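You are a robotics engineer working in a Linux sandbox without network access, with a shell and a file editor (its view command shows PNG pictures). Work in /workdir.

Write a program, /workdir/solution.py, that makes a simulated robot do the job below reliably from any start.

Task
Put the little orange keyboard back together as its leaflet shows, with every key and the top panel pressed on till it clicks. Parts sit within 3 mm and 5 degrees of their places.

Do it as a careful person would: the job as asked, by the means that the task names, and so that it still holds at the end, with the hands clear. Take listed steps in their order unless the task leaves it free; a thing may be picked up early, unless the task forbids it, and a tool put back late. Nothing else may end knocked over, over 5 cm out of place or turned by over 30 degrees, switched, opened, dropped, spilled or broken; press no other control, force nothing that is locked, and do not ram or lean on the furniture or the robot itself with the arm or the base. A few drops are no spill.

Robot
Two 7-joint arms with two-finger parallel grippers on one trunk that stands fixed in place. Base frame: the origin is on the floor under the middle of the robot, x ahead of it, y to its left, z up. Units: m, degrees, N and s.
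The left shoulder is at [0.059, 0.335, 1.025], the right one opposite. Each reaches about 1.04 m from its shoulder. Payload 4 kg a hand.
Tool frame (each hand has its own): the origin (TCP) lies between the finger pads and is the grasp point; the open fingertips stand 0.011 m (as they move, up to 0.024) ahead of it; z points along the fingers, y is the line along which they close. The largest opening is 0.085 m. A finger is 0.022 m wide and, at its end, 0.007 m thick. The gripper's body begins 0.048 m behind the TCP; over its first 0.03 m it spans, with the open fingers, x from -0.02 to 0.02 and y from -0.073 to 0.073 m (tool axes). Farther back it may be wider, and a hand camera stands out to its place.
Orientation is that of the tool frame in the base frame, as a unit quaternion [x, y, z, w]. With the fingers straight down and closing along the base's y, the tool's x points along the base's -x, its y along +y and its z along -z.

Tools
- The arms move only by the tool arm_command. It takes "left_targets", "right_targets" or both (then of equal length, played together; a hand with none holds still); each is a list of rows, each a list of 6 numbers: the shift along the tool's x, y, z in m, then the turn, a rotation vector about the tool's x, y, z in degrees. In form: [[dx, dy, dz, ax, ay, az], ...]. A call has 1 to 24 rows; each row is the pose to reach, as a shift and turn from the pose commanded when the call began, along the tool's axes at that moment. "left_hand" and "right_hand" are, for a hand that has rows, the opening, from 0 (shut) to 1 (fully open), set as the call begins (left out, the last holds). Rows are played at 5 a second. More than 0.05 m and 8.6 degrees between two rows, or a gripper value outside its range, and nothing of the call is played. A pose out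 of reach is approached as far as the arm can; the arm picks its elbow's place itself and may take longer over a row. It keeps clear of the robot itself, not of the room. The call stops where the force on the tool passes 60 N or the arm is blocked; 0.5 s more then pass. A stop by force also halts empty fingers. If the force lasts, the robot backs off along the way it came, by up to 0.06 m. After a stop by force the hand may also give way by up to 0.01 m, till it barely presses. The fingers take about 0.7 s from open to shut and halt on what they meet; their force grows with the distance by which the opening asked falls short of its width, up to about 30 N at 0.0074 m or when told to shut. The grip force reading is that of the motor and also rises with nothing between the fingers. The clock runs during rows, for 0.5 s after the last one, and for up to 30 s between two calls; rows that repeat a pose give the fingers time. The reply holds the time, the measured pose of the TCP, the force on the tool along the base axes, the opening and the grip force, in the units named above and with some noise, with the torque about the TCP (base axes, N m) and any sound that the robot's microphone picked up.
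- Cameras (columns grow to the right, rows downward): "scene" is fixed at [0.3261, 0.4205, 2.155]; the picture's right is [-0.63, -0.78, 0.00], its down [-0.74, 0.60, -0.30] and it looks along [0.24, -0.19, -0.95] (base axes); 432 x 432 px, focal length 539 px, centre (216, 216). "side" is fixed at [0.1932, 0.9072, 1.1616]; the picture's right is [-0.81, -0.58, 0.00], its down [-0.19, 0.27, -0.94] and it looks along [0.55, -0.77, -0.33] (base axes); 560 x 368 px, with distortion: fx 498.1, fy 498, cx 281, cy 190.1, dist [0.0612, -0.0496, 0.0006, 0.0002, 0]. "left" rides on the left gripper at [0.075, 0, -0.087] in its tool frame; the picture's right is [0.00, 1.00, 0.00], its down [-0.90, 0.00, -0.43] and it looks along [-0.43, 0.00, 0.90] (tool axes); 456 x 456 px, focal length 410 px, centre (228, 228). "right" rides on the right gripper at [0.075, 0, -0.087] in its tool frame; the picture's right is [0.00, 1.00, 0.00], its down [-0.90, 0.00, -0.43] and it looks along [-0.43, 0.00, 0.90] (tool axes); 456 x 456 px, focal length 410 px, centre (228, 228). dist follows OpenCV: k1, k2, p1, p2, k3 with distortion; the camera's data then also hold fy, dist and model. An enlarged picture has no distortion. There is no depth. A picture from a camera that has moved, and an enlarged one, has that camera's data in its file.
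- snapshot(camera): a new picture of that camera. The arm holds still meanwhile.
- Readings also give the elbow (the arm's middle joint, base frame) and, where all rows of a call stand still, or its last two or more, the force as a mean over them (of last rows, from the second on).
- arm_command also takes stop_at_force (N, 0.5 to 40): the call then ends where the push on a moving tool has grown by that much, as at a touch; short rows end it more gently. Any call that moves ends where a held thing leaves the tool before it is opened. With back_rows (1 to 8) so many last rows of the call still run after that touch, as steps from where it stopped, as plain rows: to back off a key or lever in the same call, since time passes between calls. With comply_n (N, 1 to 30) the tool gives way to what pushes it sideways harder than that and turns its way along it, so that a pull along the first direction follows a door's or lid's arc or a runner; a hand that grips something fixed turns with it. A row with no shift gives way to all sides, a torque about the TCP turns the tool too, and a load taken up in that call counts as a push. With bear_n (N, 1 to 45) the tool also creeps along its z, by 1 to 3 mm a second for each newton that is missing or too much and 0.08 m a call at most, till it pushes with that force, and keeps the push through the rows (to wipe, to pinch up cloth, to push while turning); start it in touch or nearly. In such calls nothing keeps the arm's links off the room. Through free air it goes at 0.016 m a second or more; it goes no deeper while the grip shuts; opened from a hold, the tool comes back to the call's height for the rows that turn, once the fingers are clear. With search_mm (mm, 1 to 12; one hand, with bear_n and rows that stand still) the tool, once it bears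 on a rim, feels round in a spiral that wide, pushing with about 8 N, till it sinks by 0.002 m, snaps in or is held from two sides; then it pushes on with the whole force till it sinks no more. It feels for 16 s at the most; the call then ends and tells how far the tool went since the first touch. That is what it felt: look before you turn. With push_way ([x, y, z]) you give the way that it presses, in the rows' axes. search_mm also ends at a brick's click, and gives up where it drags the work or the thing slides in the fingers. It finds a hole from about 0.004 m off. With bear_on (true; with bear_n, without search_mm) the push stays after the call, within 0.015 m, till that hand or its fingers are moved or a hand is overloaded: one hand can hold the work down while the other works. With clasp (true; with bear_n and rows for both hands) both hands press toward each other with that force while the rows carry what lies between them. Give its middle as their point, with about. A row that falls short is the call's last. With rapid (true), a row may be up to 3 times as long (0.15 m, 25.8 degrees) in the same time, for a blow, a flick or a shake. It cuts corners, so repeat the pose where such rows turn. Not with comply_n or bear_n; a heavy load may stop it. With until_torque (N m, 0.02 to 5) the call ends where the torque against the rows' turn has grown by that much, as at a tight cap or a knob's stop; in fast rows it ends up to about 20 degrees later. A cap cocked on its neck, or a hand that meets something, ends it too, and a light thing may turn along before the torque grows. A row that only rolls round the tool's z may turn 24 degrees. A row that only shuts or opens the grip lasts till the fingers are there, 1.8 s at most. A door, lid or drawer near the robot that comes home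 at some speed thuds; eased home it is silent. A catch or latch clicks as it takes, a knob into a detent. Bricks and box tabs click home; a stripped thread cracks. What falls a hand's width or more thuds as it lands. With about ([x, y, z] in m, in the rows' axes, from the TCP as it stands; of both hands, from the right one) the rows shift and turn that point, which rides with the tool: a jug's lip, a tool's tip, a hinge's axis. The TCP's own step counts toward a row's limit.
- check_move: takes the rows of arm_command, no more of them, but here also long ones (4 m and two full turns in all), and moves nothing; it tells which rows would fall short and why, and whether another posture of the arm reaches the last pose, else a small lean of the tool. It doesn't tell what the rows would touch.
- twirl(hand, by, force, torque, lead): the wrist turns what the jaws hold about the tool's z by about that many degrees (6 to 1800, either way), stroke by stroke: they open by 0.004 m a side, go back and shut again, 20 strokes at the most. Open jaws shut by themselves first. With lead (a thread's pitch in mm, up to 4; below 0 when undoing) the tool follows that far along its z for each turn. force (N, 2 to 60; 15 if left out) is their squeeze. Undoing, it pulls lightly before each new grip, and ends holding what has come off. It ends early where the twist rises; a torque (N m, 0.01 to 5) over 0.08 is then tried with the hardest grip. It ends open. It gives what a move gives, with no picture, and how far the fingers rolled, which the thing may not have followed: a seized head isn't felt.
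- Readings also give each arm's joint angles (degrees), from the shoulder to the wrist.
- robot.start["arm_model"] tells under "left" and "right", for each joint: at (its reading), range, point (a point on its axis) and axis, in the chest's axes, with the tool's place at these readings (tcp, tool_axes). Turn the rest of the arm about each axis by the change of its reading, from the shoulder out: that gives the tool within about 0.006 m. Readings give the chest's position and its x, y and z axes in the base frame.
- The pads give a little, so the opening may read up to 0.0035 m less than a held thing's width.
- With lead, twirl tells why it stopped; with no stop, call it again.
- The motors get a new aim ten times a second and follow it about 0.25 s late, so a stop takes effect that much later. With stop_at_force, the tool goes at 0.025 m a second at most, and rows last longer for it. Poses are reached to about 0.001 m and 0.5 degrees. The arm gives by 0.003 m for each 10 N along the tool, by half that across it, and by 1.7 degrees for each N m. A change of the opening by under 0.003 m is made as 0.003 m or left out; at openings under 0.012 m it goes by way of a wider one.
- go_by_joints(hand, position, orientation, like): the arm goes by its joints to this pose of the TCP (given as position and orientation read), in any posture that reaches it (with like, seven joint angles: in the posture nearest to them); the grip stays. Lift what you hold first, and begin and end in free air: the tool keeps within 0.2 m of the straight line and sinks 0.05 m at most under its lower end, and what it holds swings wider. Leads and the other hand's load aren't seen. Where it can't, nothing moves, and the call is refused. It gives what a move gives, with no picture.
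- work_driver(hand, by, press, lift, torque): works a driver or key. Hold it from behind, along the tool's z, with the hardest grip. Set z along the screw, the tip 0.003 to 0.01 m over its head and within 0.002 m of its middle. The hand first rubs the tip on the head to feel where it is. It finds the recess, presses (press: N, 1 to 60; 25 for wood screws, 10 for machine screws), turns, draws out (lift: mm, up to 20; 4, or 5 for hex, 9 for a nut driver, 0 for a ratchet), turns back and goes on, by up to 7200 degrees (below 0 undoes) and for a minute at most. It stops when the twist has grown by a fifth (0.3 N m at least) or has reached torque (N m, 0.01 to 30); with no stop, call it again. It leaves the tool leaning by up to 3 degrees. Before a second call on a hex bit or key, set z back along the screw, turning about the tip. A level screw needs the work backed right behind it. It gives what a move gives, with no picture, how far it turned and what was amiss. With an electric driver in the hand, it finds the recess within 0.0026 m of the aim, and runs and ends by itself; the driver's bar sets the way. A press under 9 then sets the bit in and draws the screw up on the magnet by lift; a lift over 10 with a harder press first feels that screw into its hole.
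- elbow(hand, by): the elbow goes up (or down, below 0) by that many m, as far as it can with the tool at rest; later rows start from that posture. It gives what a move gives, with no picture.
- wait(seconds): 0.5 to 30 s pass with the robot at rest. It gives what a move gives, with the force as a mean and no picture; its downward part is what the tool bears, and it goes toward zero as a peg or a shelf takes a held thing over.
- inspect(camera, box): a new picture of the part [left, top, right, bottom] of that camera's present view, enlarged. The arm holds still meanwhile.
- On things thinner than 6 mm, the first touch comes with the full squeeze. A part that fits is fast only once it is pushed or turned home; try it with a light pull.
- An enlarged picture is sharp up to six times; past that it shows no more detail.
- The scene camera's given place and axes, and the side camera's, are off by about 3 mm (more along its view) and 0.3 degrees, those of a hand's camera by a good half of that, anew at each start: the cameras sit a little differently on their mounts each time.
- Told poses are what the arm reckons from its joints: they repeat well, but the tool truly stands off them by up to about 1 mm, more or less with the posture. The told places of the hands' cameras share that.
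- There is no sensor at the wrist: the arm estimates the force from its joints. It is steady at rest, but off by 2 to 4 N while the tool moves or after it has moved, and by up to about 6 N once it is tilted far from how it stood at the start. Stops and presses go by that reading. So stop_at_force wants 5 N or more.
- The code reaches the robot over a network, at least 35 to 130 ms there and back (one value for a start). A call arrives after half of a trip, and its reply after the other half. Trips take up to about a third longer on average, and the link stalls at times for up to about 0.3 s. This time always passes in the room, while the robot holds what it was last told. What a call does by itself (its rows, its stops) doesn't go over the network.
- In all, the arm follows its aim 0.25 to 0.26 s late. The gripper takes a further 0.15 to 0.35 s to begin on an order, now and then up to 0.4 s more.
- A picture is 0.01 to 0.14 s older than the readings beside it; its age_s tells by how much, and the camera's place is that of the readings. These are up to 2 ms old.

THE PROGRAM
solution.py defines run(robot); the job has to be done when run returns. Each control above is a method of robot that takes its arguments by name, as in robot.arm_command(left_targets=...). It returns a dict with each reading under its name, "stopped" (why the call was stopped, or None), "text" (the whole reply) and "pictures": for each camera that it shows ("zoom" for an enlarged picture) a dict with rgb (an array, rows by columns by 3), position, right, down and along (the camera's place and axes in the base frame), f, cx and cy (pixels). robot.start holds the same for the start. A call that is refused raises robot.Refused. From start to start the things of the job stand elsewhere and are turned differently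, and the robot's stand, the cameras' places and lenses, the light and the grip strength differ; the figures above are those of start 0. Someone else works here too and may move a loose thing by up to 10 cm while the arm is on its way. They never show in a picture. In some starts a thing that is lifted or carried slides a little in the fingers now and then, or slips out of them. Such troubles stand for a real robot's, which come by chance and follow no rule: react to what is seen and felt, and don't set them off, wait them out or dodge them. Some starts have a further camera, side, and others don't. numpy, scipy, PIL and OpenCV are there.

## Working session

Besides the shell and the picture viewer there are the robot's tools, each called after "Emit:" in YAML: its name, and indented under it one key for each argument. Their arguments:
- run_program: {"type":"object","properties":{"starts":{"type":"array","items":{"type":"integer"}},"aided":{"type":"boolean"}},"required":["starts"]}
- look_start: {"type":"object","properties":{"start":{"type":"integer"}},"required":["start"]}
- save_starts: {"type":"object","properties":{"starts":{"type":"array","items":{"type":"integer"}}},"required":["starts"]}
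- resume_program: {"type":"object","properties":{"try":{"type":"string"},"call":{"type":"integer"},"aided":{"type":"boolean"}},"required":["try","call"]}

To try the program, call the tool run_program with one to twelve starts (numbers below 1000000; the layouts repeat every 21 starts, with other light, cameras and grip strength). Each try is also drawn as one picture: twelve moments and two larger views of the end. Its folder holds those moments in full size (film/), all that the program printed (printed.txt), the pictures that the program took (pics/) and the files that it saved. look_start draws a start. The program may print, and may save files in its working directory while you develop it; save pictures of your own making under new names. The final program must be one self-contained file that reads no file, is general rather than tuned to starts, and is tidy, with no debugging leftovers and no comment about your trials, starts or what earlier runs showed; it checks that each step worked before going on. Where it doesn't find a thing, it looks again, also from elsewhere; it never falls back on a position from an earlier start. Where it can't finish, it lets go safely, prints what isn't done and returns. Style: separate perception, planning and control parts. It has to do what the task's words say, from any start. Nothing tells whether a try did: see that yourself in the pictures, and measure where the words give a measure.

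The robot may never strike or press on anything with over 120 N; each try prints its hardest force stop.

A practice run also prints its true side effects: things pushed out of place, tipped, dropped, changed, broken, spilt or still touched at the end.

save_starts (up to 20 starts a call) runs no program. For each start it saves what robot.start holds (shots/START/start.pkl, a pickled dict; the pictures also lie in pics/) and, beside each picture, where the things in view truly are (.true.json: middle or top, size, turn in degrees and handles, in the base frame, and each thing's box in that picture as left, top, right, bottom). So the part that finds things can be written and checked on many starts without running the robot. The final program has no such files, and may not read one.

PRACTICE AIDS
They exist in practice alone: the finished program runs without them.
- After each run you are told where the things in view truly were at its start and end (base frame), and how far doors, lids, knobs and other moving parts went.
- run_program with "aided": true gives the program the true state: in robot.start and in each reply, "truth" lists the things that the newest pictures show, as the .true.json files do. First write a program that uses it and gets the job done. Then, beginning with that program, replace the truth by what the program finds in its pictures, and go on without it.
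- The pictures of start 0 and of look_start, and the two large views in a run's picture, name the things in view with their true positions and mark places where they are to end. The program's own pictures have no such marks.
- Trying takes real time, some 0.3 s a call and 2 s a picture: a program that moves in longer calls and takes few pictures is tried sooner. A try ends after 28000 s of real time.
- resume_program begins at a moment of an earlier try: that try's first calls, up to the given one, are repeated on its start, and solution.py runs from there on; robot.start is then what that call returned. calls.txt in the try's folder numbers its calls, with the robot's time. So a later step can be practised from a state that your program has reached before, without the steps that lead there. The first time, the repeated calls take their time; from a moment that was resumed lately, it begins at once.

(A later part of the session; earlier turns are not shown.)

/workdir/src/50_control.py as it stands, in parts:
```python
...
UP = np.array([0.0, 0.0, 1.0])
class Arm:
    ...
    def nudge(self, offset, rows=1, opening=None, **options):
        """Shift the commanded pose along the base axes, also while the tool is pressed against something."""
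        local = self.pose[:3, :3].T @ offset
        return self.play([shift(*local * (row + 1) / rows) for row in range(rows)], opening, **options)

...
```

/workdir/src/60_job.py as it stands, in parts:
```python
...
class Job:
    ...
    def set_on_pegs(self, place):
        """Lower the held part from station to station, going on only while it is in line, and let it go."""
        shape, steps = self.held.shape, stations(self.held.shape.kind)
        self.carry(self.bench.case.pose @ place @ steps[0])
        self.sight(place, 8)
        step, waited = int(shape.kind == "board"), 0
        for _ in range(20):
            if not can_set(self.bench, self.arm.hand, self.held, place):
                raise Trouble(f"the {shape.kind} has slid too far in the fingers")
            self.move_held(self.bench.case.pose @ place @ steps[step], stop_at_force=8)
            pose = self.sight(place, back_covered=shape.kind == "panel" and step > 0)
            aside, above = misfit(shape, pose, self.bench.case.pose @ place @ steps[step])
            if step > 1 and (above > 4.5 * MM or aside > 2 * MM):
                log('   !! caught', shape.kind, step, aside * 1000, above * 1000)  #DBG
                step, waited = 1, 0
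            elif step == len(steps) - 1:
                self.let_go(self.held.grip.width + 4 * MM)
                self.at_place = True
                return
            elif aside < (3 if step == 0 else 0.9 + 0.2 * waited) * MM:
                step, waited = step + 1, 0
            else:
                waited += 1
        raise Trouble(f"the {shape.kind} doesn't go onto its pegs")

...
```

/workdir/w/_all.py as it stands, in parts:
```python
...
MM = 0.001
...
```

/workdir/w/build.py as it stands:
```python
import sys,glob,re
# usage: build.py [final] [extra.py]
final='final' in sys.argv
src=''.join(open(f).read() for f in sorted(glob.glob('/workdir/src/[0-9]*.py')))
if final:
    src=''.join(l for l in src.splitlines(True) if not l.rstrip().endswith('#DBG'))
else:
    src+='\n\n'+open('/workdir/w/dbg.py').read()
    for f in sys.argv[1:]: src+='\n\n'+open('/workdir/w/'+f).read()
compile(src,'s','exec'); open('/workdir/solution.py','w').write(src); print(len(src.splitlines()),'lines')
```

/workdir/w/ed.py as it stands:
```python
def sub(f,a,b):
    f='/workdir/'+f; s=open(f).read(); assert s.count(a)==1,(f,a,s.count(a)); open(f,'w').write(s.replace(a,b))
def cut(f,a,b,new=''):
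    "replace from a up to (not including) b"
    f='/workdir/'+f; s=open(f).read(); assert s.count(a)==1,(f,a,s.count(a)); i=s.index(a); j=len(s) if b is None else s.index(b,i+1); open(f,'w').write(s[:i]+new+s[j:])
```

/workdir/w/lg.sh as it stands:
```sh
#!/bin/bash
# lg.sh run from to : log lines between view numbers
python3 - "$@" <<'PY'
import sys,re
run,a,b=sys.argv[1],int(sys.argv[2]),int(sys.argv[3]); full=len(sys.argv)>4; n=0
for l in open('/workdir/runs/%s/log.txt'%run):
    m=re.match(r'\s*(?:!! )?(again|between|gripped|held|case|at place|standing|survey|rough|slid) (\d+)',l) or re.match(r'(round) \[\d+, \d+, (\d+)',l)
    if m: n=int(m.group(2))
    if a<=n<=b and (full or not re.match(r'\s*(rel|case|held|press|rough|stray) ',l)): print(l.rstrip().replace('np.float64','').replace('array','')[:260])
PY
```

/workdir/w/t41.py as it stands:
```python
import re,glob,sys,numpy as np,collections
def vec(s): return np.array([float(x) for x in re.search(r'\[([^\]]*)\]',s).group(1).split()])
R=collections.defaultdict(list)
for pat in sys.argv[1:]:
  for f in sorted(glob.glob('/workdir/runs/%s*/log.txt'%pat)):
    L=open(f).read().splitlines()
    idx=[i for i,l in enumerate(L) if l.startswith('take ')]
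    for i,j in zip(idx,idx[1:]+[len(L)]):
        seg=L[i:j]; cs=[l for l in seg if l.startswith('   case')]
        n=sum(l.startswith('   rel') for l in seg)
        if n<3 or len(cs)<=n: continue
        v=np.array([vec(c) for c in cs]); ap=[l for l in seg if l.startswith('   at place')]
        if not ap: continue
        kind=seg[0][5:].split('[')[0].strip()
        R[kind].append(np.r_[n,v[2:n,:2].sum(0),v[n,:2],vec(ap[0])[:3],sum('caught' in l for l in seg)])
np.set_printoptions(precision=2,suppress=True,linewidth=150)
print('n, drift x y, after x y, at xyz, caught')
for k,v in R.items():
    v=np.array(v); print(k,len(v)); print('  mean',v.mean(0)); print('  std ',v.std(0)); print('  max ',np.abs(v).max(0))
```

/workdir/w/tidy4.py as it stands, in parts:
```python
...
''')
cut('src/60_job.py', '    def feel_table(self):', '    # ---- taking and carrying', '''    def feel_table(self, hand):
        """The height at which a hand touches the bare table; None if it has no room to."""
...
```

```bash
cd /workdir; bash w/lg.sh 050_start58 11 24 | cut -c1-150; grep -n '^drag case' runs/050_start58/log.txt; echo; bash w/lg.sh 050_start53 27 35 full | cut -c1-150; echo;  bash w/lg.sh 050_start48 28 35 full | cut -c1-150; grep -c 'pop' runs/04[4-9]*/log.txt runs/05*/log.txt | grep -v ':0'
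```

```text
   between 11 [-0.02 -0.38 -0.01 -0.01 -0.13  0.08] [ 0.18  0.19 -0.12  0.09  0.08  0.1 ] 0.967
   gripped 12 [ 1.65  0.07 -0.04  0.   -0.    0.03] 0.946
TROUBLE the case isn't where it was
      ! 140.300 None None ['left hand out of reach, approached as far as the arm can: row 7 (row 7: joint 4 at its end (1 is at the shoulder); short b
      posture left inf 0.500 [ 26.67  35.1    0.2   56.65  12.01  65.71 -29.3 ]
survey 14 0.720 0.080 ['board']
      posture left inf 0.500 [-1.71 60.68 -0.02 33.25 -0.83 60.67  1.95]
round [15, 16, 17] board [903.45 348.91 740.78] [] []
drag case left [[-15.94  -1.41   0.  ]]
   again 18 case ('case', ([-0.42, -0.87,  0.62, -0.04, -0.12,  0.25]), (0.86))
     rake [1.5 0.5 4.9] [888.07  91.88 768.79] [-15.37  -1.73   1.72]
      posture left inf 0.500 [ 23.67  46.41   0.23  51.92  11.38  58.66 -27.49]
take board [902.64 348.95 740.32] 49.151 left cost 0.000 skew 0 [-20.    0.    3.2] room 7.457
      posture left inf 0.500 [ 13.99  69.17   0.64  32.69  44.53  62.5  -78.86]
   again 20 board ('board', ([-0.15, -0.4 , -0.13,  0.16, -0.12,  0.01]), (0.98))
   between 21 [-0.37 -0.34  0.35 -0.17  0.06 -0.04] [ 0.2   0.14 -0.29 -0.03  0.1  -0.02] 0.951
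   gripped 22 [0.17 0.08 0.07 0.01 0.12 0.11] 0.973
39:drag case left [[-15.94  -1.41   0.  ]]
471:drag case left [[-55.76  -5.23   0.  ]]

   held 27 [ 0.66  0.02 -0.01  0.01  0.93 -0.01] 0.955
   case 27 [ 0.16  0.54  1.11  0.12 -0.07  0.1 ] 0.917
   rel [ 0.36 -0.47 38.01  0.02  0.79 -0.04]
   held 28 [-0.02  0.01 -0.    0.   -0.    0.  ] 0.917
   case 28 [ 0.1  -0.03  0.04  0.07 -0.08 -0.04] 0.906
   rel [-0.4   0.12 29.88 -0.39  0.1  -0.02]
   held 29 [-1.68  0.06  2.37  0.01 -0.01 -0.07] 1.000
   !! slid 29 black key [-1.68  0.06  2.37  0.01 -0.01 -0.07] 1.000
   case 29 [-0.15 -0.31 -0.02  0.03 -0.11 -0.02] 0.871
   rel [-1.84  0.94 15.83  0.21  0.   -0.08]
   held 30 [-0.    0.    0.    0.   -0.   -0.01] 1.000
   case 30 [-0.18  0.31 -0.21  0.02  0.05 -0.  ] 0.875
   rel [ 0.17 -0.18 12.78  0.18  0.06 -0.08]
   held 31 [ 0.1   0.01  0.    0.   -0.    0.09] 0.915
   case 31 [ 0.36 -0.25  0.5  -0.11 -0.06 -0.  ] 0.862
   rel [ 0.2  -0.05  4.81 -0.32 -0.    0.02]
      ! 198.400 pop None []
   case 32 [-1.16  0.75 -2.08  0.04  0.31  0.01] 0.930
   at place 32 [-0.57  0.24  1.85 -0.02  0.4   0.08] 0.972
   !! press again black key
      ! 205.200 snap stopped in row 1 (left hand): the force on the tool changed by as much []
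   touch True [-0.17 -0.01  0.29]
   pressed -1 0 [-0.17 -0.01  0.29]
      ! 209.700 None stopped in row 1 (left hand): the force on the tool changed by as much []
   touch True [0.6  0.16 1.29]
     press 14 [0.2 0.7 7.7] [730.31 156.95 787.49]
      ! 211.900 snap None []
     press 24 [ 0.3 -0.1 12.6] [730.37 156.88 786.6 ]
   pressed 0 1 [-0.    0.26  0.19]
   case 33 [-0.17  0.15 -0.17  0.06  0.06 -0.01] 0.926
   at place 33 [-0.26  0.19  0.74  0.14  0.08  0.11] 0.960
      posture left inf 0.500 [-5.62 17.52 -0.02 92.17  0.01 70.3   5.6 ]
take black key [ 669.2  -278.92  740.49] 8.770 right cost 0.000 skew 0 [-20.   0.  14.] room 12.669
      posture right inf 0.500 [  0.91  30.17  -1.87 115.98  29.01  -6.77 -23.45]
   again 34 black key ('black key', ([-1.95, -2.19, -0.15, -0.06, -0.01,  0.58]), (0.97))
   between 35 [-0.34  0.05 -0.28 -0.07  0.03 -0.09] [-0.15 -0.04  0.12 -0.2  -0.1  -0.34] 0.942

   gripped 28 [-0.21  0.36  0.15  0.03 -0.05  0.98] 0.971
   held 29 [ 0.02  0.05  0.   -0.   -0.   -0.17] 1.000
   case 29 [ 0.13 -0.15 -0.04  0.11 -0.21 -0.  ] 0.930
   rel [ 0.69  0.71 38.25  0.26  0.22  0.09]
   held 30 [ 0.01  0.03  0.    0.   -0.   -0.04] 0.992
   case 30 [ 0.05  0.24 -0.09 -0.   -0.1   0.11] 0.943
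   rel [ 0.35 -0.31 29.94 -0.14  0.51 -0.33]
   held 31 [ 0.    0.02  0.    0.   -0.   -0.03] 1.000
   case 31 [-0.04  0.02 -0.05  0.03 -0.12 -0.08] 0.948
   rel [ 0.36  0.28 13.96  0.07 -0.05  0.17]
   held 32 [-0.02 -0.02  0.    0.   -0.   -0.08] 1.000
   case 32 [ 0.15 -0.25  0.08 -0.09 -0.06  0.03] 0.926
   rel [-0.7   0.53  4.35  0.01  0.    0.13]
      ! 189.100 pop None []
   case 33 [-0.37  0.2   0.03  0.07  0.35 -0.21] 0.932
   at place 33 [-0.57  0.2   1.66  0.28  0.13 -0.1 ] 0.980
   !! press again black key
      ! 195.500 None stopped in row 1 (left hand): the force on the tool changed by as much []
   touch True [-0.29 -0.69  1.63]
     press 14 [-1.2  0.   8.1] [689.76 165.58 787.07]
      ! 197.700 snap None []
     press 24 [-3.2  0.  15. ] [689.67 165.37 786.19]
   pressed -1 0 [-0.59 -0.59  0.63]
      ! 201.300 None stopped in row 1 (left hand): the force on the tool changed by as much []
   touch True [ 0.57 -0.25  1.73]
     press 14 [-0.9  0.1  7.9] [687.77 142.37 787.08]
      ! 203.500 snap None []
     press 24 [-1.8  0.5 14.7] [688.13 142.4  786.  ]
   pressed 0 1 [ 0.47 -0.15  0.43]
   case 34 [ 0.23  0.14 -0.18  0.01  0.    0.11] 0.931
   at place 34 [-0.36  0.21  0.86  0.21  0.31 -0.32] 0.965
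      posture left inf 0.500 [-5.67 17.53 -0.02 92.15 -0.   70.33  5.64]
take black key [ 726.34 -283.33  739.62] -6.766 right cost 0.000 skew 0 [-20.   0.  14.] room 13.959
      posture right inf 0.500 [ 22.23  36.33  19.11 104.72  -5.48   1.78 -11.89]
   again 35 black key ('black key', ([-0.72,  0.77, -0.39, -0.06,  0.02,  0.37]), (0.97))
runs/044_start48/log.txt:1
runs/046_start53/log.txt:1
runs/046_start55/log.txt:3
runs/046_start56/log.txt:1
runs/046_start58/log.txt:1
runs/046_start59/log.txt:1
runs/049_start43/log.txt:1
runs/050_start48/log.txt:1
runs/050_start53/log.txt:1
```

```bash
cd /workdir; for r in 044_start48 046_start53 046_start55 046_start56 046_start58 046_start59 049_start43; do echo == $r; grep -B2 -A7 'pop' runs/$r/log.txt | grep -v 'held\|  case\|posture' | cut -c1-130; done
```

```text
== 044_start48
   rel [-0.15  0.16  5.62 -0.05  0.33  0.09]
      ! 181.700 pop None []
   at place 31 [-0.46  0.14  1.75  0.41  0.09  0.3 ] 0.960
   !! press again black key
      ! 188.900 None stopped in row 1 (left hand): the force on the tool changed by as much []
   touch True [ 0.49 -1.52  2.96]
     press 14 [-1.1 -1.1  9.4] [690.86 165.05 787.59]
      ! 191.100 snap None []
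== 046_start53
   rel [ 0.1   0.28  5.57  0.04 -0.14  0.27]
      ! 178.900 pop None []
   at place 30 [-0.39  0.07  1.9  -0.11  0.59  0.4 ] 0.982
   !! press again black key
      ! 185.600 snap stopped in row 1 (left hand): the force on the tool changed by as much []
   touch True [1.26 0.27 1.32]
   pressed -1 0 [1.26 0.27 1.32]
      ! 189.900 None stopped in row 1 (left hand): the force on the tool changed by as much []
== 046_start55
   rel [ 0.25 -0.01  5.64 -0.13 -1.42  0.14]
      ! 278.100 pop None []
   at place 57 [-0.67  0.3   1.71  0.18  0.37 -0.48] 0.975
   !! press again black key
      ! 284.500 None stopped in row 1 (right hand): the force on the tool changed by as muc []
   touch True [0.52 0.56 0.99]
     press 14 [-0.7  0.9  5.9] [693.65  71.23 786.77]
      ! 286.800 snap None []
--
   rel [ 0.78  0.96 16.82  0.09 -0.17  0.11]
      ! 450.600 pop None []
   rel [-0.59 -2.17 17.24 -0.21  0.19 -0.26]
   rel [-0.59  0.85 18.68 -0.17 -0.55 -0.11]
--
   rel [-1.27 -0.09 13.36  0.28  0.33  0.01]
      ! 565.800 pop None []
   rel [-0.34  1.09 13.18 -0.07  0.01  0.03]
      ! 566.700 snap None []
   rel [ 0.88 -0.33 11.47 -0.04  0.06  0.07]
== 046_start56
   rel [ 0.16  0.58  4.91 -0.11  0.21  0.04]
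      ! 291.600 pop None []
      ! 292.400 snap None []
   at place 58 [-0.43  0.09  1.83  0.25  0.12  0.34] 0.970
      ! 297.900 None stopped in row 1 (left hand): the force on the tool changed by as much []
   touch True [ 0.31 -0.27  1.18]
     press 14 [0.  1.7 7.8] [702.31  32.18 786.79]
      ! 300.300 snap None []
== 046_start58
   rel [-0.23  0.41  4.3  -0.12  0.01  0.12]
      ! 311.800 pop None []
   at place 59 [-0.38 -0.    1.64 -0.11  0.38  0.14] 0.972
   !! press again black key
      ! 318.400 snap stopped in row 1 (right hand): the force on the tool changed by as muc []
   touch True [-0.37  0.1   0.26]
   pressed -1 0 [-0.37  0.1   0.26]
      ! 323.100 snap stopped in row 1 (right hand): the force on the tool changed by as muc []
== 046_start59
   rel [0.03 0.18 4.85 0.07 0.2  0.06]
      ! 282.500 pop None []
   at place 58 [-0.13  0.24  1.67  0.35  0.42  0.5 ] 0.995
   !! press again black key
      ! 288.900 snap stopped in row 1 (left hand): the force on the tool changed by as much []
   touch True [ 0.72 -0.13  0.55]
   pressed -1 0 [ 0.72 -0.13  0.55]
      ! 293.400 None stopped in row 1 (left hand): the force on the tool changed by as much []
== 049_start43
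   rel [-0.45 -0.03  4.58  0.24  0.15 -0.09]
      ! 359.900 pop None []
      ! 360.900 snap None []
   at place 63 [-0.23  0.31  1.34  0.48 -0.2   0.3 ] 0.980
      ! 367.100 snap stopped in row 1 (left hand): the force on the tool changed by as much []
   touch True [0.41 0.28 0.21]
   pressed 0 1 [0.41 0.28 0.21]
```

```bash
cd /workdir; for p in 044_start48:181.7 046_start53:178.9 046_start55:278.1 046_start56:291.6 046_start58:311.8 046_start59:282.5 049_start43:359.9 050_start53:198.4 050_start48:189.1; do r=${p%:*}; t=${p#*:}; echo == $r; grep -B1 -A1 "^ *$t " runs/$r/trace.txt | sed 's/J \[[^]]*\] E \[[^]]*\]//' | cut -c1-120; done; echo; grep -h 'set_opening let_go set_on_pegs' runs/050*/trace.txt | awk '{for(i=1;i<=NF;i++) if($i=="w") printf "%s ",$(i+1)}'; echo; grep -B14 -A22 '450.600 pop' runs/046_start55/log.txt | cut -c1-130
```

```text
== 044_start48
 180.3 l [666 145 804] yaw -6 w 11.2  F [-4  1 -1] move_held set_on_pegs persist
 181.7 l [666 145 804] yaw -6 w 15.4  F [-3  0 -1] set_opening let_go set_on_pegs
 182.7 l [667 145 834] yaw -6 w 15.4  F [-3  0 -3] let_go set_on_pegs persist
== 046_start53
 177.6 l [710 157 804] yaw -2 w 11.3  F [ 1 -1  0] move_held set_on_pegs persist
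 178.9 l [710 157 804] yaw -2 w 15.1  F [ 1 -1  0] set_opening let_go set_on_pegs
 179.7 l [710 157 833] yaw -2 w 15.1  F [ 0 -1 -1] let_go set_on_pegs persist
== 046_start55
 276.5 r [669  50 804] yaw -5 w 11.2  F [-4  1  3] move_held set_on_pegs persist
 278.1 r [670  49 804] yaw -5 w 14.8  F [-3  1  3] set_opening let_go set_on_pegs
 278.9 r [669  49 834] yaw -5 w 14.8  F [-3  1  0] let_go set_on_pegs persist
== 046_start56
 290.1 l [681  34 804] yaw 0 w 11.2  F [-4  0  2] move_held set_on_pegs persist
 291.6 l [681  34 804] yaw 0 w 14.7  F [-3  0  2] set_opening let_go set_on_pegs
 292.4 l [680  34 833] yaw 0 w 14.7  F [-3  0  0] let_go set_on_pegs persist
== 046_start58
 310.1 r [712  42 805] yaw 4 w 11.2  F [0 0 1] move_held set_on_pegs persist
 311.8 r [712  43 805] yaw 4 w 14.7  F [0 0 0] set_opening let_go set_on_pegs
 312.6 r [711  42 835] yaw 4 w 14.7  F [0 0 0] let_go set_on_pegs persist
== 046_start59
 280.9 l [658  39 804] yaw 4 w 11.2  F [0 1 2] move_held set_on_pegs persist
 282.5 l [658  39 804] yaw 4 w 14.9  F [0 0 1] set_opening let_go set_on_pegs
 283.3 l [659  40 835] yaw 4 w 14.9  F [ 0 -1  0] let_go set_on_pegs persist
== 049_start43
 358.5 l [694  34 803] yaw 1 w 11.1  F [-1  0 -1] move_held set_on_pegs persist
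 359.9 l [694  34 803] yaw 1 w 15.2  F [ 1 -1 -2] set_opening let_go set_on_pegs
 360.9 l [695  35 833] yaw 1 w 15.2  F [-3 -1 -2] let_go set_on_pegs persist
== 050_start53
 197.1 l [710 157 804] yaw -1 w 11.3  F [0 1 0] move_held set_on_pegs persist
 198.4 l [710 157 805] yaw -1 w 15.1  F [1 1 0] set_opening let_go set_on_pegs
 199.3 l [710 157 834] yaw -1 w 15.1  F [ 0 -1  0] let_go set_on_pegs persist
== 050_start48
 187.8 l [666 145 803] yaw -7 w 11.2  F [-1  0 -2] move_held set_on_pegs persist
 189.1 l [666 144 804] yaw -7 w 14.7  F [-2  1 -1] set_opening let_go set_on_pegs
 189.8 l [666 145 834] yaw -7 w 14.7  F [-2 -2 -3] let_go set_on_pegs persist

16.3 14.4 14.7 14.7 14.4 14.7 25.9 25.9 25.9 25.9 25.9 25.9 25.9 25.9 60.5 16.3 14.9 15.1 14.9 14.9 15.1 25.9 25.9 25.9 25.9 25.9 25.9 25.9 25.9 60.0 16.8 14.9 15.1 14.9 14.9 15.1 26.0 26.0 26.0 26.4 26.0 26.4 26.4 26.0 59.2 16.5 14.7 14.7 15.6 14.3 14.7 26.0 26.0 26.0 26.0 26.0 26.0 26.0 26.0 60.5 
   rel [-0.44 -0.63 29.37 -0.05  0.45  0.03]
   held 95 [-0.   -0.04  0.01 -0.   -0.    0.01] 1.000
   case 95 [-0.24 -0.08  0.15 -0.13 -0.03 -0.23] 0.892
   rel [ 1.22 -0.42 19.67  0.39  0.09  0.13]
   held 96 [ 0.01  0.03  0.01 -0.   -0.   -0.03] 1.000
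   case 96 [-0.22  0.14 -0.3  -0.   -0.    0.15] 0.876
   rel [-0.54  0.22 19.11  0.11 -0.14  0.08]
   held 97 [ 0.06 -0.02  0.01 -0.   -0.    0.02] 1.000
   case 97 [ 0.29  0.06  0.02  0.08 -0.11 -0.03] 0.861
   rel [ 0.76  0.98 16.87  0.08 -0.28  0.02]
   !! caught D key 2 1.101 5.230
   held 98 [ 0.03 -0.01  0.01 -0.   -0.    0.02] 1.000
   case 98 [ 0.07 -0.1   0.05 -0.02 -0.01 -0.07] 0.874
   rel [ 0.78  0.96 16.82  0.09 -0.17  0.11]
      ! 450.600 pop None []
   held 99 [ 0.06  0.03  0.   -0.   -0.    0.05] 0.903
   case 99 [ 0.   -0.07 -0.02  0.04 -0.01  0.08] 0.858
   rel [-0.59 -2.17 17.24 -0.21  0.19 -0.26]
   held 100 [-0.03 -0.03 -0.    0.   -0.84  0.05] 1.000
   case 100 [-0.32  0.08 -0.42 -0.12  0.04  0.12] 0.863
   rel [-0.59  0.85 18.68 -0.17 -0.55 -0.11]
   held 101 [ 0.03  0.02 -0.   -0.    0.   -0.01] 1.000
   case 101 [ 0.27 -0.24  0.4   0.09  0.02 -0.21] 0.862
   rel [ 0.08 -0.46 12.52  0.2  -0.29  0.14]
   held 102 [-0.08 -0.04 -0.01  0.    0.   -0.01] 1.000
   case 102 [-0.06  0.26  0.14  0.13  0.03  0.11] 0.839
   rel [ 0.23  0.46  6.56 -0.09  0.04  0.09]
   case 103 [ 0.18  0.25 -0.5  -0.01  0.44  0.09] 0.867
   at place 103 [-0.29 -0.17  2.11 -0.02 -1.42 -0.19] 1.000
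   !! press again C key
      ! 462.800 None stopped in row 1 (right hand): the force on the tool changed by as muc []
   touch True [-0.43  0.37 -0.11]
     press 14 [ 0.  -0.7  6.2] [633.85 113.39 775.77]
     press 24 [ 1.  -0.6 11.7] [633.87 113.39 775.8 ]
     press 33 [-0.7 -1.  17.3] [633.89 113.35 775.71]
     press 41 [-0.9 -1.5 23.2] [633.91 113.25 775.62]
      ! 468.300 None stopped in row 3 (right hand): the arm was blocked; the commanded pose []
```

```bash
cd /workdir; cp -r src w/bak/src_n; cat > w/tidy5.py <<'EOF'
import sys
sys.path.insert(0, 'w')
from ed import sub, cut
sub('src/60_job.py', '''            elif step == len(steps) - 1:
''', '''            elif step == len(steps) - 1:
                if shape.kind == "black key":       # the fingers' links have to open above its neighbours
                    self.arm.nudge(2 * MM * UP)
''')
EOF
python3 w/tidy5.py; python3 w/build.py
```

```text
2393 lines
```

Emit:
run_program:
  starts: [48,53,55,56,59,43]

```text
start 48: the program ran to its end; ended at 709 s after 563 calls; force stops 0; side effects: none; picture: runs/051_start48/film.png
truly, at the start (base frame, m): keyboard case middle [0.679, 0.096, 0.764], turned -97.0 degrees; contact board middle [0.828, 0.37, 0.745], turned -86.0 degrees; black key middle [0.582, 0.469, 0.753], turned -73.0 degrees; black key middle [0.611, 0.544, 0.753], turned -54.0 degrees; black key middle [0.726, -0.283, 0.753], turned -97.0 degrees; black key middle [0.722, -0.335, 0.753], turned -91.0 degrees; black key middle [0.674, -0.39, 0.753], turned -60.0 degrees; white key middle [0.655, -0.122, 0.748], turned -85.0 degrees; white key middle [0.713, 0.251, 0.748], turned -94.0 degrees; white key middle [0.713, 0.367, 0.748], turned -93.0 degrees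; white key middle [0.72, 0.423, 0.748], turned -87.0 degrees; white key middle [0.697, -0.074, 0.748], turned -88.0 degrees; white key middle [0.732, -0.231, 0.748], turned -92.0 degrees; white key middle [0.728, -0.177, 0.748], turned -84.0 degrees; white key middle [0.679, 0.31, 0.748], turned -92.0 degrees; top panel middle [0.85, -0.17, 0.749], turned -90.0 degrees
truly, at the end (base frame, m): keyboard case middle [0.68, 0.097, 0.764], turned -97.0 degrees; contact board middle [0.686, 0.096, 0.753], turned 83.0 degrees; black key middle [0.697, 0.166, 0.773], turned -97.0 degrees; black key middle [0.694, 0.142, 0.773], turned -97.0 degrees; black key middle [0.688, 0.096, 0.773], turned -97.0 degrees; black key middle [0.685, 0.072, 0.773], turned -97.0 degrees; black key middle [0.683, 0.049, 0.773], turned -97.0 degrees; white key middle [0.666, 0.11, 0.768], turned -97.0 degrees; white key middle [0.672, 0.157, 0.768], turned -97.0 degrees; white key middle [0.669, 0.133, 0.768], turned -97.0 degrees; white key middle [0.675, 0.18, 0.768], turned -97.0 degrees; white key middle [0.664, 0.087, 0.768], turned -97.0 degrees; white key middle [0.661, 0.063, 0.768], turned -97.0 degrees; white key middle [0.658, 0.04, 0.768], turned -97.0 degrees; white key middle [0.655, 0.017, 0.768], turned -97.0 degrees; top panel middle [0.744, 0.089, 0.787], turned -97.0 degrees

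start 53: the program ran to its end; ended at 181 s after 87 calls; force stops 0; side effects: none; picture: runs/051_start53/film.png
truly, at the start (base frame, m): keyboard case middle [0.724, 0.107, 0.764], turned -93.0 degrees; contact board middle [0.859, 0.324, 0.745], turned -87.0 degrees; black key middle [0.71, 0.473, 0.753], turned -89.0 degrees; black key middle [0.751, 0.55, 0.753], turned -78.0 degrees; black key middle [0.667, -0.28, 0.753], turned -81.0 degrees; black key middle [0.727, -0.324, 0.753], turned -98.0 degrees; black key middle [0.735, -0.366, 0.753], turned -93.0 degrees; white key middle [0.704, -0.122, 0.748], turned -87.0 degrees; white key middle [0.719, 0.258, 0.748], turned -88.0 degrees; white key middle [0.718, 0.358, 0.748], turned -103.0 degrees; white key middle [0.683, 0.419, 0.748], turned -83.0 degrees; white key middle [0.693, -0.059, 0.748], turned -85.0 degrees; white key middle [0.625, -0.239, 0.748], turned -91.0 degrees; white key middle [0.739, -0.189, 0.748], turned -93.0 degrees; white key middle [0.664, 0.299, 0.748], turned -91.0 degrees; top panel middle [0.873, -0.134, 0.749], turned -89.0 degrees
truly, at the end (base frame, m): keyboard case middle [0.632, 0.126, 0.764], turned -94.0 degrees; contact board middle [0.859, 0.324, 0.745], turned -87.0 degrees; black key middle [0.71, 0.473, 0.753], turned -89.0 degrees; black key middle [0.751, 0.55, 0.753], turned -78.0 degrees; black key middle [0.667, -0.28, 0.753], turned -81.0 degrees; black key middle [0.727, -0.324, 0.753], turned -98.0 degrees; black key middle [0.735, -0.366, 0.753], turned -93.0 degrees; white key middle [0.704, -0.122, 0.748], turned -87.0 degrees; white key middle [0.719, 0.258, 0.748], turned -88.0 degrees; white key middle [0.718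, 0.358, 0.748], turned -103.0 degrees; white key middle [0.683, 0.419, 0.748], turned -83.0 degrees; white key middle [0.693, -0.059, 0.748], turned -85.0 degrees; white key middle [0.625, -0.239, 0.748], turned -91.0 degrees; white key middle [0.739, -0.189, 0.748], turned -93.0 degrees; white key middle [0.664, 0.299, 0.748], turned -91.0 degrees; top panel middle [0.873, -0.134, 0.749], turned -89.0 degrees
7 TROUBLE the fingers didn't touch the bare table
8 TROUBLE the fingers didn't touch the bare table
9 TROUBLE the fingers didn't touch the bare table
10 TROUBLE the fingers didn't touch the bare table
11 TROUBLE the fingers didn't touch the bare table
12 TROUBLE the fingers didn't touch the bare table
13 TROUBLE the fingers didn't touch the bare table
14 TROUBLE the fingers didn't touch the bare table
Not finished: the fingers didn't touch the bare table. Still to be put on: board, black key, black key, black key, black key, black key, C key, C key, D key, D key, D key, E key, E key, end key, panel.

start 55: the program ran to its end; ended at 734 s after 571 calls; force stops 0; side effects: none; picture: runs/051_start55/film.png
truly, at the start (base frame, m): keyboard case middle [0.693, 0.094, 0.764], turned -96.0 degrees; contact board middle [0.855, 0.245, 0.745], turned -93.0 degrees; black key middle [0.848, 0.424, 0.753], turned -64.0 degrees; black key middle [0.715, 0.529, 0.753], turned -125.0 degrees; black key middle [0.684, -0.288, 0.753], turned -90.0 degrees; black key middle [0.721, -0.317, 0.753], turned -90.0 degrees; black key middle [0.658, -0.376, 0.753], turned -79.0 degrees; white key middle [0.711, -0.117, 0.748], turned -91.0 degrees; white key middle [0.611, 0.241, 0.748], turned -92.0 degrees; white key middle [0.697, 0.352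, 0.748], turned -87.0 degrees; white key middle [0.654, 0.422, 0.748], turned -94.0 degrees; white key middle [0.727, -0.073, 0.748], turned -88.0 degrees; white key middle [0.701, -0.23, 0.748], turned -96.0 degrees; white key middle [0.697, -0.166, 0.748], turned -86.0 degrees; white key middle [0.666, 0.288, 0.748], turned -88.0 degrees; top panel middle [0.869, -0.144, 0.749], turned -97.0 degrees
truly, at the end (base frame, m): keyboard case middle [0.694, 0.094, 0.764], turned -96.0 degrees; contact board middle [0.7, 0.093, 0.753], turned -96.0 degrees; black key middle [0.709, 0.163, 0.773], turned -96.0 degrees; black key middle [0.707, 0.14, 0.773], turned -96.0 degrees; black key middle [0.702, 0.093, 0.773], turned -96.0 degrees; black key middle [0.7, 0.069, 0.773], turned -96.0 degrees; black key middle [0.698, 0.046, 0.773], turned -96.0 degrees; white key middle [0.68, 0.107, 0.768], turned -96.0 degrees; white key middle [0.685, 0.154, 0.768], turned -96.0 degrees; white key middle [0.682, 0.13, 0.768], turned -96.0 degrees; white key middle [0.687, 0.177, 0.768], turned -96.0 degrees; white key middle [0.678, 0.083, 0.768], turned -96.0 degrees; white key middle [0.675, 0.06, 0.768], turned -96.0 degrees; white key middle [0.673, 0.037, 0.768], turned -96.0 degrees; white key middle [0.671, 0.013, 0.768], turned -96.0 degrees; top panel middle [0.758, 0.087, 0.787], turned -96.0 degrees
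60    !! slid 60 black key [ 0.16  0.05  1.82  0.01 -0.    0.06] 0.978

start 56: the program ran to its end; ended at 822 s after 625 calls; force stops 0; side effects: none; picture: runs/051_start56/film.png
truly, at the start (base frame, m): keyboard case middle [0.7, 0.079, 0.764], turned -90.0 degrees; contact board middle [0.843, 0.339, 0.745], turned -103.0 degrees; black key middle [0.651, 0.454, 0.753], turned -94.0 degrees; black key middle [0.647, 0.555, 0.753], turned -89.0 degrees; black key middle [0.679, -0.288, 0.753], turned -96.0 degrees; black key middle [0.651, -0.332, 0.753], turned -91.0 degrees; black key middle [0.753, -0.406, 0.753], turned -70.0 degrees; white key middle [0.711, -0.118, 0.748], turned -97.0 degrees; white key middle [0.713, 0.241, 0.748], turned -83.0 degrees; white key middle [0.721, 0.353, 0.748], turned -97.0 degrees; white key middle [0.698, 0.404, 0.748], turned -93.0 degrees; white key middle [0.682, -0.062, 0.748], turned -93.0 degrees; white key middle [0.69, -0.23, 0.748], turned -79.0 degrees; white key middle [0.73, -0.172, 0.748], turned -87.0 degrees; white key middle [0.717, 0.295, 0.748], turned -87.0 degrees; top panel middle [0.867, -0.213, 0.749], turned -98.0 degrees
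truly, at the end (base frame, m): keyboard case middle [0.701, 0.079, 0.764], turned -90.0 degrees; contact board middle [0.706, 0.08, 0.753], turned 90.0 degrees; black key middle [0.709, 0.15, 0.773], turned -90.0 degrees; black key middle [0.709, 0.032, 0.773], turned -90.0 degrees; black key middle [0.709, 0.126, 0.773], turned -90.0 degrees; black key middle [0.709, 0.079, 0.773], turned -90.0 degrees; black key middle [0.709, 0.056, 0.773], turned -90.0 degrees; white key middle [0.686, 0.091, 0.768], turned -90.0 degrees; white key middle [0.686, 0.138, 0.768], turned -90.0 degrees; white key middle [0.686, 0.115, 0.768], turned -90.0 degrees; white key middle [0.685, 0.162, 0.768], turned -90.0 degrees; white key middle [0.686, 0.044, 0.768], turned -90.0 degrees; white key middle [0.686, 0.068, 0.768], turned -89.0 degrees; white key middle [0.686, 0.021, 0.768], turned -89.0 degrees; white key middle [0.686, -0.003, 0.768], turned -89.0 degrees; top panel middle [0.766, 0.08, 0.787], turned -90.0 degrees
45       !! 262.400 stopped in row 5 (right hand): the held thing left the tool; the commanded pose is now the measured one
45    !! slip black key [ 752.67 -405.47  748.45] from [ 752.55 -405.55  739.84]
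48 TROUBLE the black key left the fingers
107    !! moving D key [ 700.   -100.    739.77] 0.000 0.000
120    !! caught D key 2 1.278 5.252

start 59: the program ran to its end; ended at 758 s after 590 calls; force stops 0; side effects: none; picture: runs/051_start59/film.png
truly, at the start (base frame, m): keyboard case middle [0.673, 0.087, 0.764], turned -86.0 degrees; contact board middle [0.86, 0.37, 0.745], turned -94.0 degrees; black key middle [0.733, 0.469, 0.753], turned -77.0 degrees; black key middle [0.757, 0.556, 0.753], turned -79.0 degrees; black key middle [0.738, -0.276, 0.753], turned -99.0 degrees; black key middle [0.687, -0.319, 0.753], turned -79.0 degrees; black key middle [0.651, -0.367, 0.753], turned -78.0 degrees; white key middle [0.712, -0.114, 0.748], turned -88.0 degrees; white key middle [0.66, 0.253, 0.748], turned -82.0 degrees; white key middle [0.674, 0.366, 0.748], turned -86.0 degrees; white key middle [0.685, 0.419, 0.748], turned -96.0 degrees; white key middle [0.681, -0.07, 0.748], turned -92.0 degrees; white key middle [0.695, -0.219, 0.748], turned -89.0 degrees; white key middle [0.711, -0.172, 0.748], turned -90.0 degrees; white key middle [0.715, 0.303, 0.748], turned -89.0 degrees; top panel middle [0.885, -0.21, 0.749], turned -118.0 degrees
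truly, at the end (base frame, m): keyboard case middle [0.673, 0.087, 0.764], turned -86.0 degrees; contact board middle [0.678, 0.087, 0.753], turned 94.0 degrees; black key middle [0.676, 0.157, 0.773], turned -86.0 degrees; black key middle [0.685, 0.04, 0.773], turned -86.0 degrees; black key middle [0.678, 0.134, 0.773], turned -86.0 degrees; black key middle [0.681, 0.087, 0.773], turned -86.0 degrees; black key middle [0.683, 0.064, 0.773], turned -86.0 degrees; white key middle [0.657, 0.097, 0.768], turned -86.0 degrees; white key middle [0.653, 0.144, 0.768], turned -86.0 degrees; white key middle [0.655, 0.121, 0.768], turned -86.0 degrees; white key middle [0.652, 0.167, 0.768], turned -86.0 degrees; white key middle [0.66, 0.05, 0.768], turned -86.0 degrees; white key middle [0.659, 0.074, 0.768], turned -86.0 degrees; white key middle [0.662, 0.027, 0.768], turned -86.0 degrees; white key middle [0.664, 0.003, 0.768], turned -86.0 degrees; top panel middle [0.737, 0.091, 0.787], turned -86.0 degrees
40    !! slid 40 black key [ 0.11  0.04  1.6   0.01 -0.   -0.06] 0.993
102    !! moving D key [720.   -80.   740.04] 0.000 0.000

start 43: the program ran to its end; ended at 799 s after 573 calls; force stops 0; side effects: none; picture: runs/051_start43/film.png
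truly, at the start (base frame, m): keyboard case middle [0.714, 0.081, 0.764], turned -89.0 degrees; contact board middle [0.834, 0.367, 0.745], turned -96.0 degrees; black key middle [0.735, 0.477, 0.753], turned -79.0 degrees; black key middle [0.616, 0.523, 0.753], turned -55.0 degrees; black key middle [0.647, -0.265, 0.753], turned -101.0 degrees; black key middle [0.692, -0.333, 0.753], turned -89.0 degrees; black key middle [0.588, -0.386, 0.753], turned -60.0 degrees; white key middle [0.728, -0.119, 0.748], turned -85.0 degrees; white key middle [0.665, 0.248, 0.748], turned -82.0 degrees; white key middle [0.716, 0.349, 0.748], turned -90.0 degrees; white key middle [0.648, 0.406, 0.748], turned -97.0 degrees; white key middle [0.727, -0.068, 0.748], turned -87.0 degrees; white key middle [0.707, -0.217, 0.748], turned -94.0 degrees; white key middle [0.669, -0.166, 0.748], turned -89.0 degrees; white key middle [0.715, 0.303, 0.748], turned -89.0 degrees; top panel middle [0.882, -0.204, 0.749], turned -70.0 degrees
truly, at the end (base frame, m): keyboard case middle [0.715, 0.081, 0.764], turned -89.0 degrees; contact board middle [0.72, 0.082, 0.753], turned 91.0 degrees; black key middle [0.722, 0.152, 0.773], turned -89.0 degrees; black key middle [0.724, 0.034, 0.773], turned -89.0 degrees; black key middle [0.722, 0.128, 0.773], turned -89.0 degrees; black key middle [0.723, 0.081, 0.773], turned -89.0 degrees; black key middle [0.723, 0.058, 0.773], turned -89.0 degrees; white key middle [0.699, 0.093, 0.768], turned -89.0 degrees; white key middle [0.698, 0.14, 0.768], turned -89.0 degrees; white key middle [0.699, 0.116, 0.768], turned -89.0 degrees; white key middle [0.698, 0.163, 0.768], turned -89.0 degrees; white key middle [0.7, 0.069, 0.768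], turned -89.0 degrees; white key middle [0.7, 0.046, 0.768], turned -89.0 degrees; white key middle [0.7, 0.022, 0.768], turned -89.0 degrees; white key middle [0.701, -0.001, 0.768], turned -89.0 degrees; top panel middle [0.779, 0.082, 0.787], turned -89.0 degrees
9       !! 116.900 stopped in row 1 (left hand): the held thing left the tool; the commanded pose is now the measured one
21    !! slid 21 black key [-0.08  0.01 -0.04  0.01  1.82  0.02] 0.955
143       !! 737.200 stopped in row 3 (right hand): the held thing left the tool; the commanded pose is now the measured one
```

```bash
cd /workdir; python3 w/t41.py 051 | sed -n 1,13p; grep -c 'pop' runs/051*/log.txt; grep -h 'nudge set_on_pegs' -B1 runs/051*/trace.txt | sed 's/J \[[^]]*\] E \[[^]]*\]//' | cut -c1-80 | head -20
```

```text
n, drift x y, after x y, at xyz, caught
board 5
  mean [ 3.4  -0.17 -0.1  -0.93 -0.38  0.35 -0.15 -0.34  0.  ]
  std  [0.49 0.24 0.13 0.77 0.52 0.16 0.27 0.07 0.  ]
  max  [4.   0.47 0.27 2.45 1.2  0.49 0.46 0.44 0.  ]
black key 25
  mean [ 4.12  0.18  0.1  -0.29 -0.07 -0.42  0.21  1.71  0.  ]
  std  [0.43 0.25 0.16 0.33 0.25 0.16 0.27 0.26 0.  ]
  max  [6.   0.61 0.51 1.13 0.55 0.72 0.63 2.2  0.  ]
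C key 10
  mean [ 5.1  -0.03  0.09 -0.06  0.04 -0.15 -0.04  2.12  0.  ]
  std  [0.3  0.16 0.22 0.41 0.28 0.18 0.15 0.47 0.  ]
  max  [6.   0.35 0.42 0.77 0.67 0.4  0.26 2.87 0.  ]
runs/051_start43/log.txt:0
runs/051_start48/log.txt:0
runs/051_start53/log.txt:0
runs/051_start55/log.txt:0
runs/051_start56/log.txt:0
runs/051_start59/log.txt:0
 169.8 l [694 151 805] yaw 1 w 10.4  F [0 0 0] move_held set_on_pegs persist
 170.9 l [694 151 808] yaw 1 w 10.4  F [2 1 0] nudge set_on_pegs persist
--
 215.2 r [694 126 804] yaw 0 w 11.1  F [0 0 1] move_held set_on_pegs persist
 216.3 r [695 126 807] yaw 0 w 11.1  F [0 0 1] nudge set_on_pegs persist
--
 257.2 r [694  80 804] yaw 1 w 11.1  F [0 0 1] move_held set_on_pegs persist
 258.2 r [694  79 806] yaw 1 w 11.1  F [0 0 1] nudge set_on_pegs persist
--
 296.9 r [696  57 804] yaw 0 w 10.4  F [-1  0  1] move_held set_on_pegs persist
 297.9 r [695  57 806] yaw 0 w 10.4  F [-2  0  1] nudge set_on_pegs persist
--
 338.6 l [696  34 804] yaw 1 w 11.1  F [ 0  0 -1] move_held set_on_pegs persist
 339.6 l [696  33 807] yaw 1 w 11.1  F [-1  0 -2] nudge set_on_pegs persist
--
 159.4 l [669 169 803] yaw -5 w 11.2  F [-2 -1 -1] move_held set_on_pegs persist
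 160.2 l [670 169 805] yaw -5 w 11.2  F [-3  0 -3] nudge set_on_pegs persist
--
 191.0 l [666 145 804] yaw -6 w 10.9  F [-2  1 -1] move_held set_on_pegs persist
 191.9 l [666 144 807] yaw -6 w 10.9  F [-3  2 -2] nudge set_on_pegs persist
```

```bash
cd /workdir; ls; wc -l src/*.py; sed -n 1,80p runs/051_start53/log.txt | cut -c1-220
```

```text
pics
runs
shots
solution.py
src
start0
w
   117 src/00_head.py
   224 src/10_shapes.py
   238 src/20_fit.py
   153 src/30_detect.py
   107 src/32_strays.py
   220 src/35_bench.py
   572 src/40_plan.py
   205 src/50_control.py
   506 src/60_job.py
    14 src/90_run.py
  2356 total
      posture left inf 0.500 [-5.62 17.52 -0.02 92.17  0.01 70.3   5.6 ]
      posture right inf 0.500 [-5.63 17.55 -0.02 92.13  0.01 70.32  5.6 ]
      posture left inf 0.500 [ 25.78  38.07   0.19  51.41  11.46  67.74 -27.87]
survey 1 0.740 0.080 ['board', 'black key', 'black key', 'black key', 'black key', 'black key', 'C key', 'C key', 'D key', 'D key', 'D key', 'E key', 'E key', 'end key', 'panel']
survey 2 0.740 0.280 ['black key', 'black key', 'black key', 'black key', 'black key', 'C key', 'C key', 'D key', 'D key', 'D key', 'E key', 'E key', 'panel']
survey 3 0.740 0.480 ['black key', 'black key', 'black key', 'black key', 'black key', 'C key', 'C key', 'D key', 'D key', 'D key', 'E key', 'E key', 'panel']
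      posture left inf 0.500 [-5.62 17.52 -0.02 92.17  0.01 70.3   5.6 ]
      posture right inf 0.500 [ 22.06  35.36   0.17  56.25  10.09  64.96 -24.32]
survey 4 0.740 -0.120 ['black key', 'black key', 'black key', 'black key', 'black key']
survey 5 0.740 -0.320 []
      posture right inf 0.500 [ 31.93  30.86  -0.08 114.55 -87.64 -19.97  61.94]
      ! 65.100 None stopped in row 3 (right hand): the force on the tool changed by as muc []
table right 739.593 740.212 [ 0.6  -0.12  0.77]
      posture right inf 0.500 [-5.63 17.55 -0.02 92.13  0.01 70.32  5.6 ]
      posture left inf 0.500 [ 18.77  27.27   0.98 122.49 -53.45 -13.79  38.47]
      ! 88.900 None stopped in row 2 (left hand): the force on the tool changed by as much []
table left 763.456 740.212 [0.6  0.22 0.79]
TROUBLE the fingers didn't touch the bare table
      ! 102.800 None stopped in row 2 (left hand): the force on the tool changed by as much []
table left 762.912 740.212 [0.6  0.22 0.79]
      posture left 37.628 0.500 [ 16.24  16.7    0.19 103.63  11.66  35.69 -24.11]
TROUBLE the fingers didn't touch the bare table
      ! 117.200 None stopped in row 2 (left hand): the force on the tool changed by as much []
table left 764.125 740.212 [0.6  0.22 0.79]
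TROUBLE the fingers didn't touch the bare table
      ! 129.000 None stopped in row 2 (left hand): the force on the tool changed by as much []
table left 764.380 740.212 [0.6  0.22 0.79]
TROUBLE the fingers didn't touch the bare table
      ! 139.900 None stopped in row 2 (left hand): the force on the tool changed by as much []
table left 764.193 740.212 [0.6  0.22 0.79]
TROUBLE the fingers didn't touch the bare table
      ! 150.800 None stopped in row 2 (left hand): the force on the tool changed by as much []
table left 764.280 740.212 [0.6  0.22 0.79]
TROUBLE the fingers didn't touch the bare table
      ! 161.700 None stopped in row 2 (left hand): the force on the tool changed by as much []
table left 764.067 740.212 [0.6  0.22 0.79]
TROUBLE the fingers didn't touch the bare table
      ! 173.000 None stopped in row 2 (left hand): the force on the tool changed by as much []
table left 764.111 740.212 [0.6  0.22 0.79]
TROUBLE the fingers didn't touch the bare table
```

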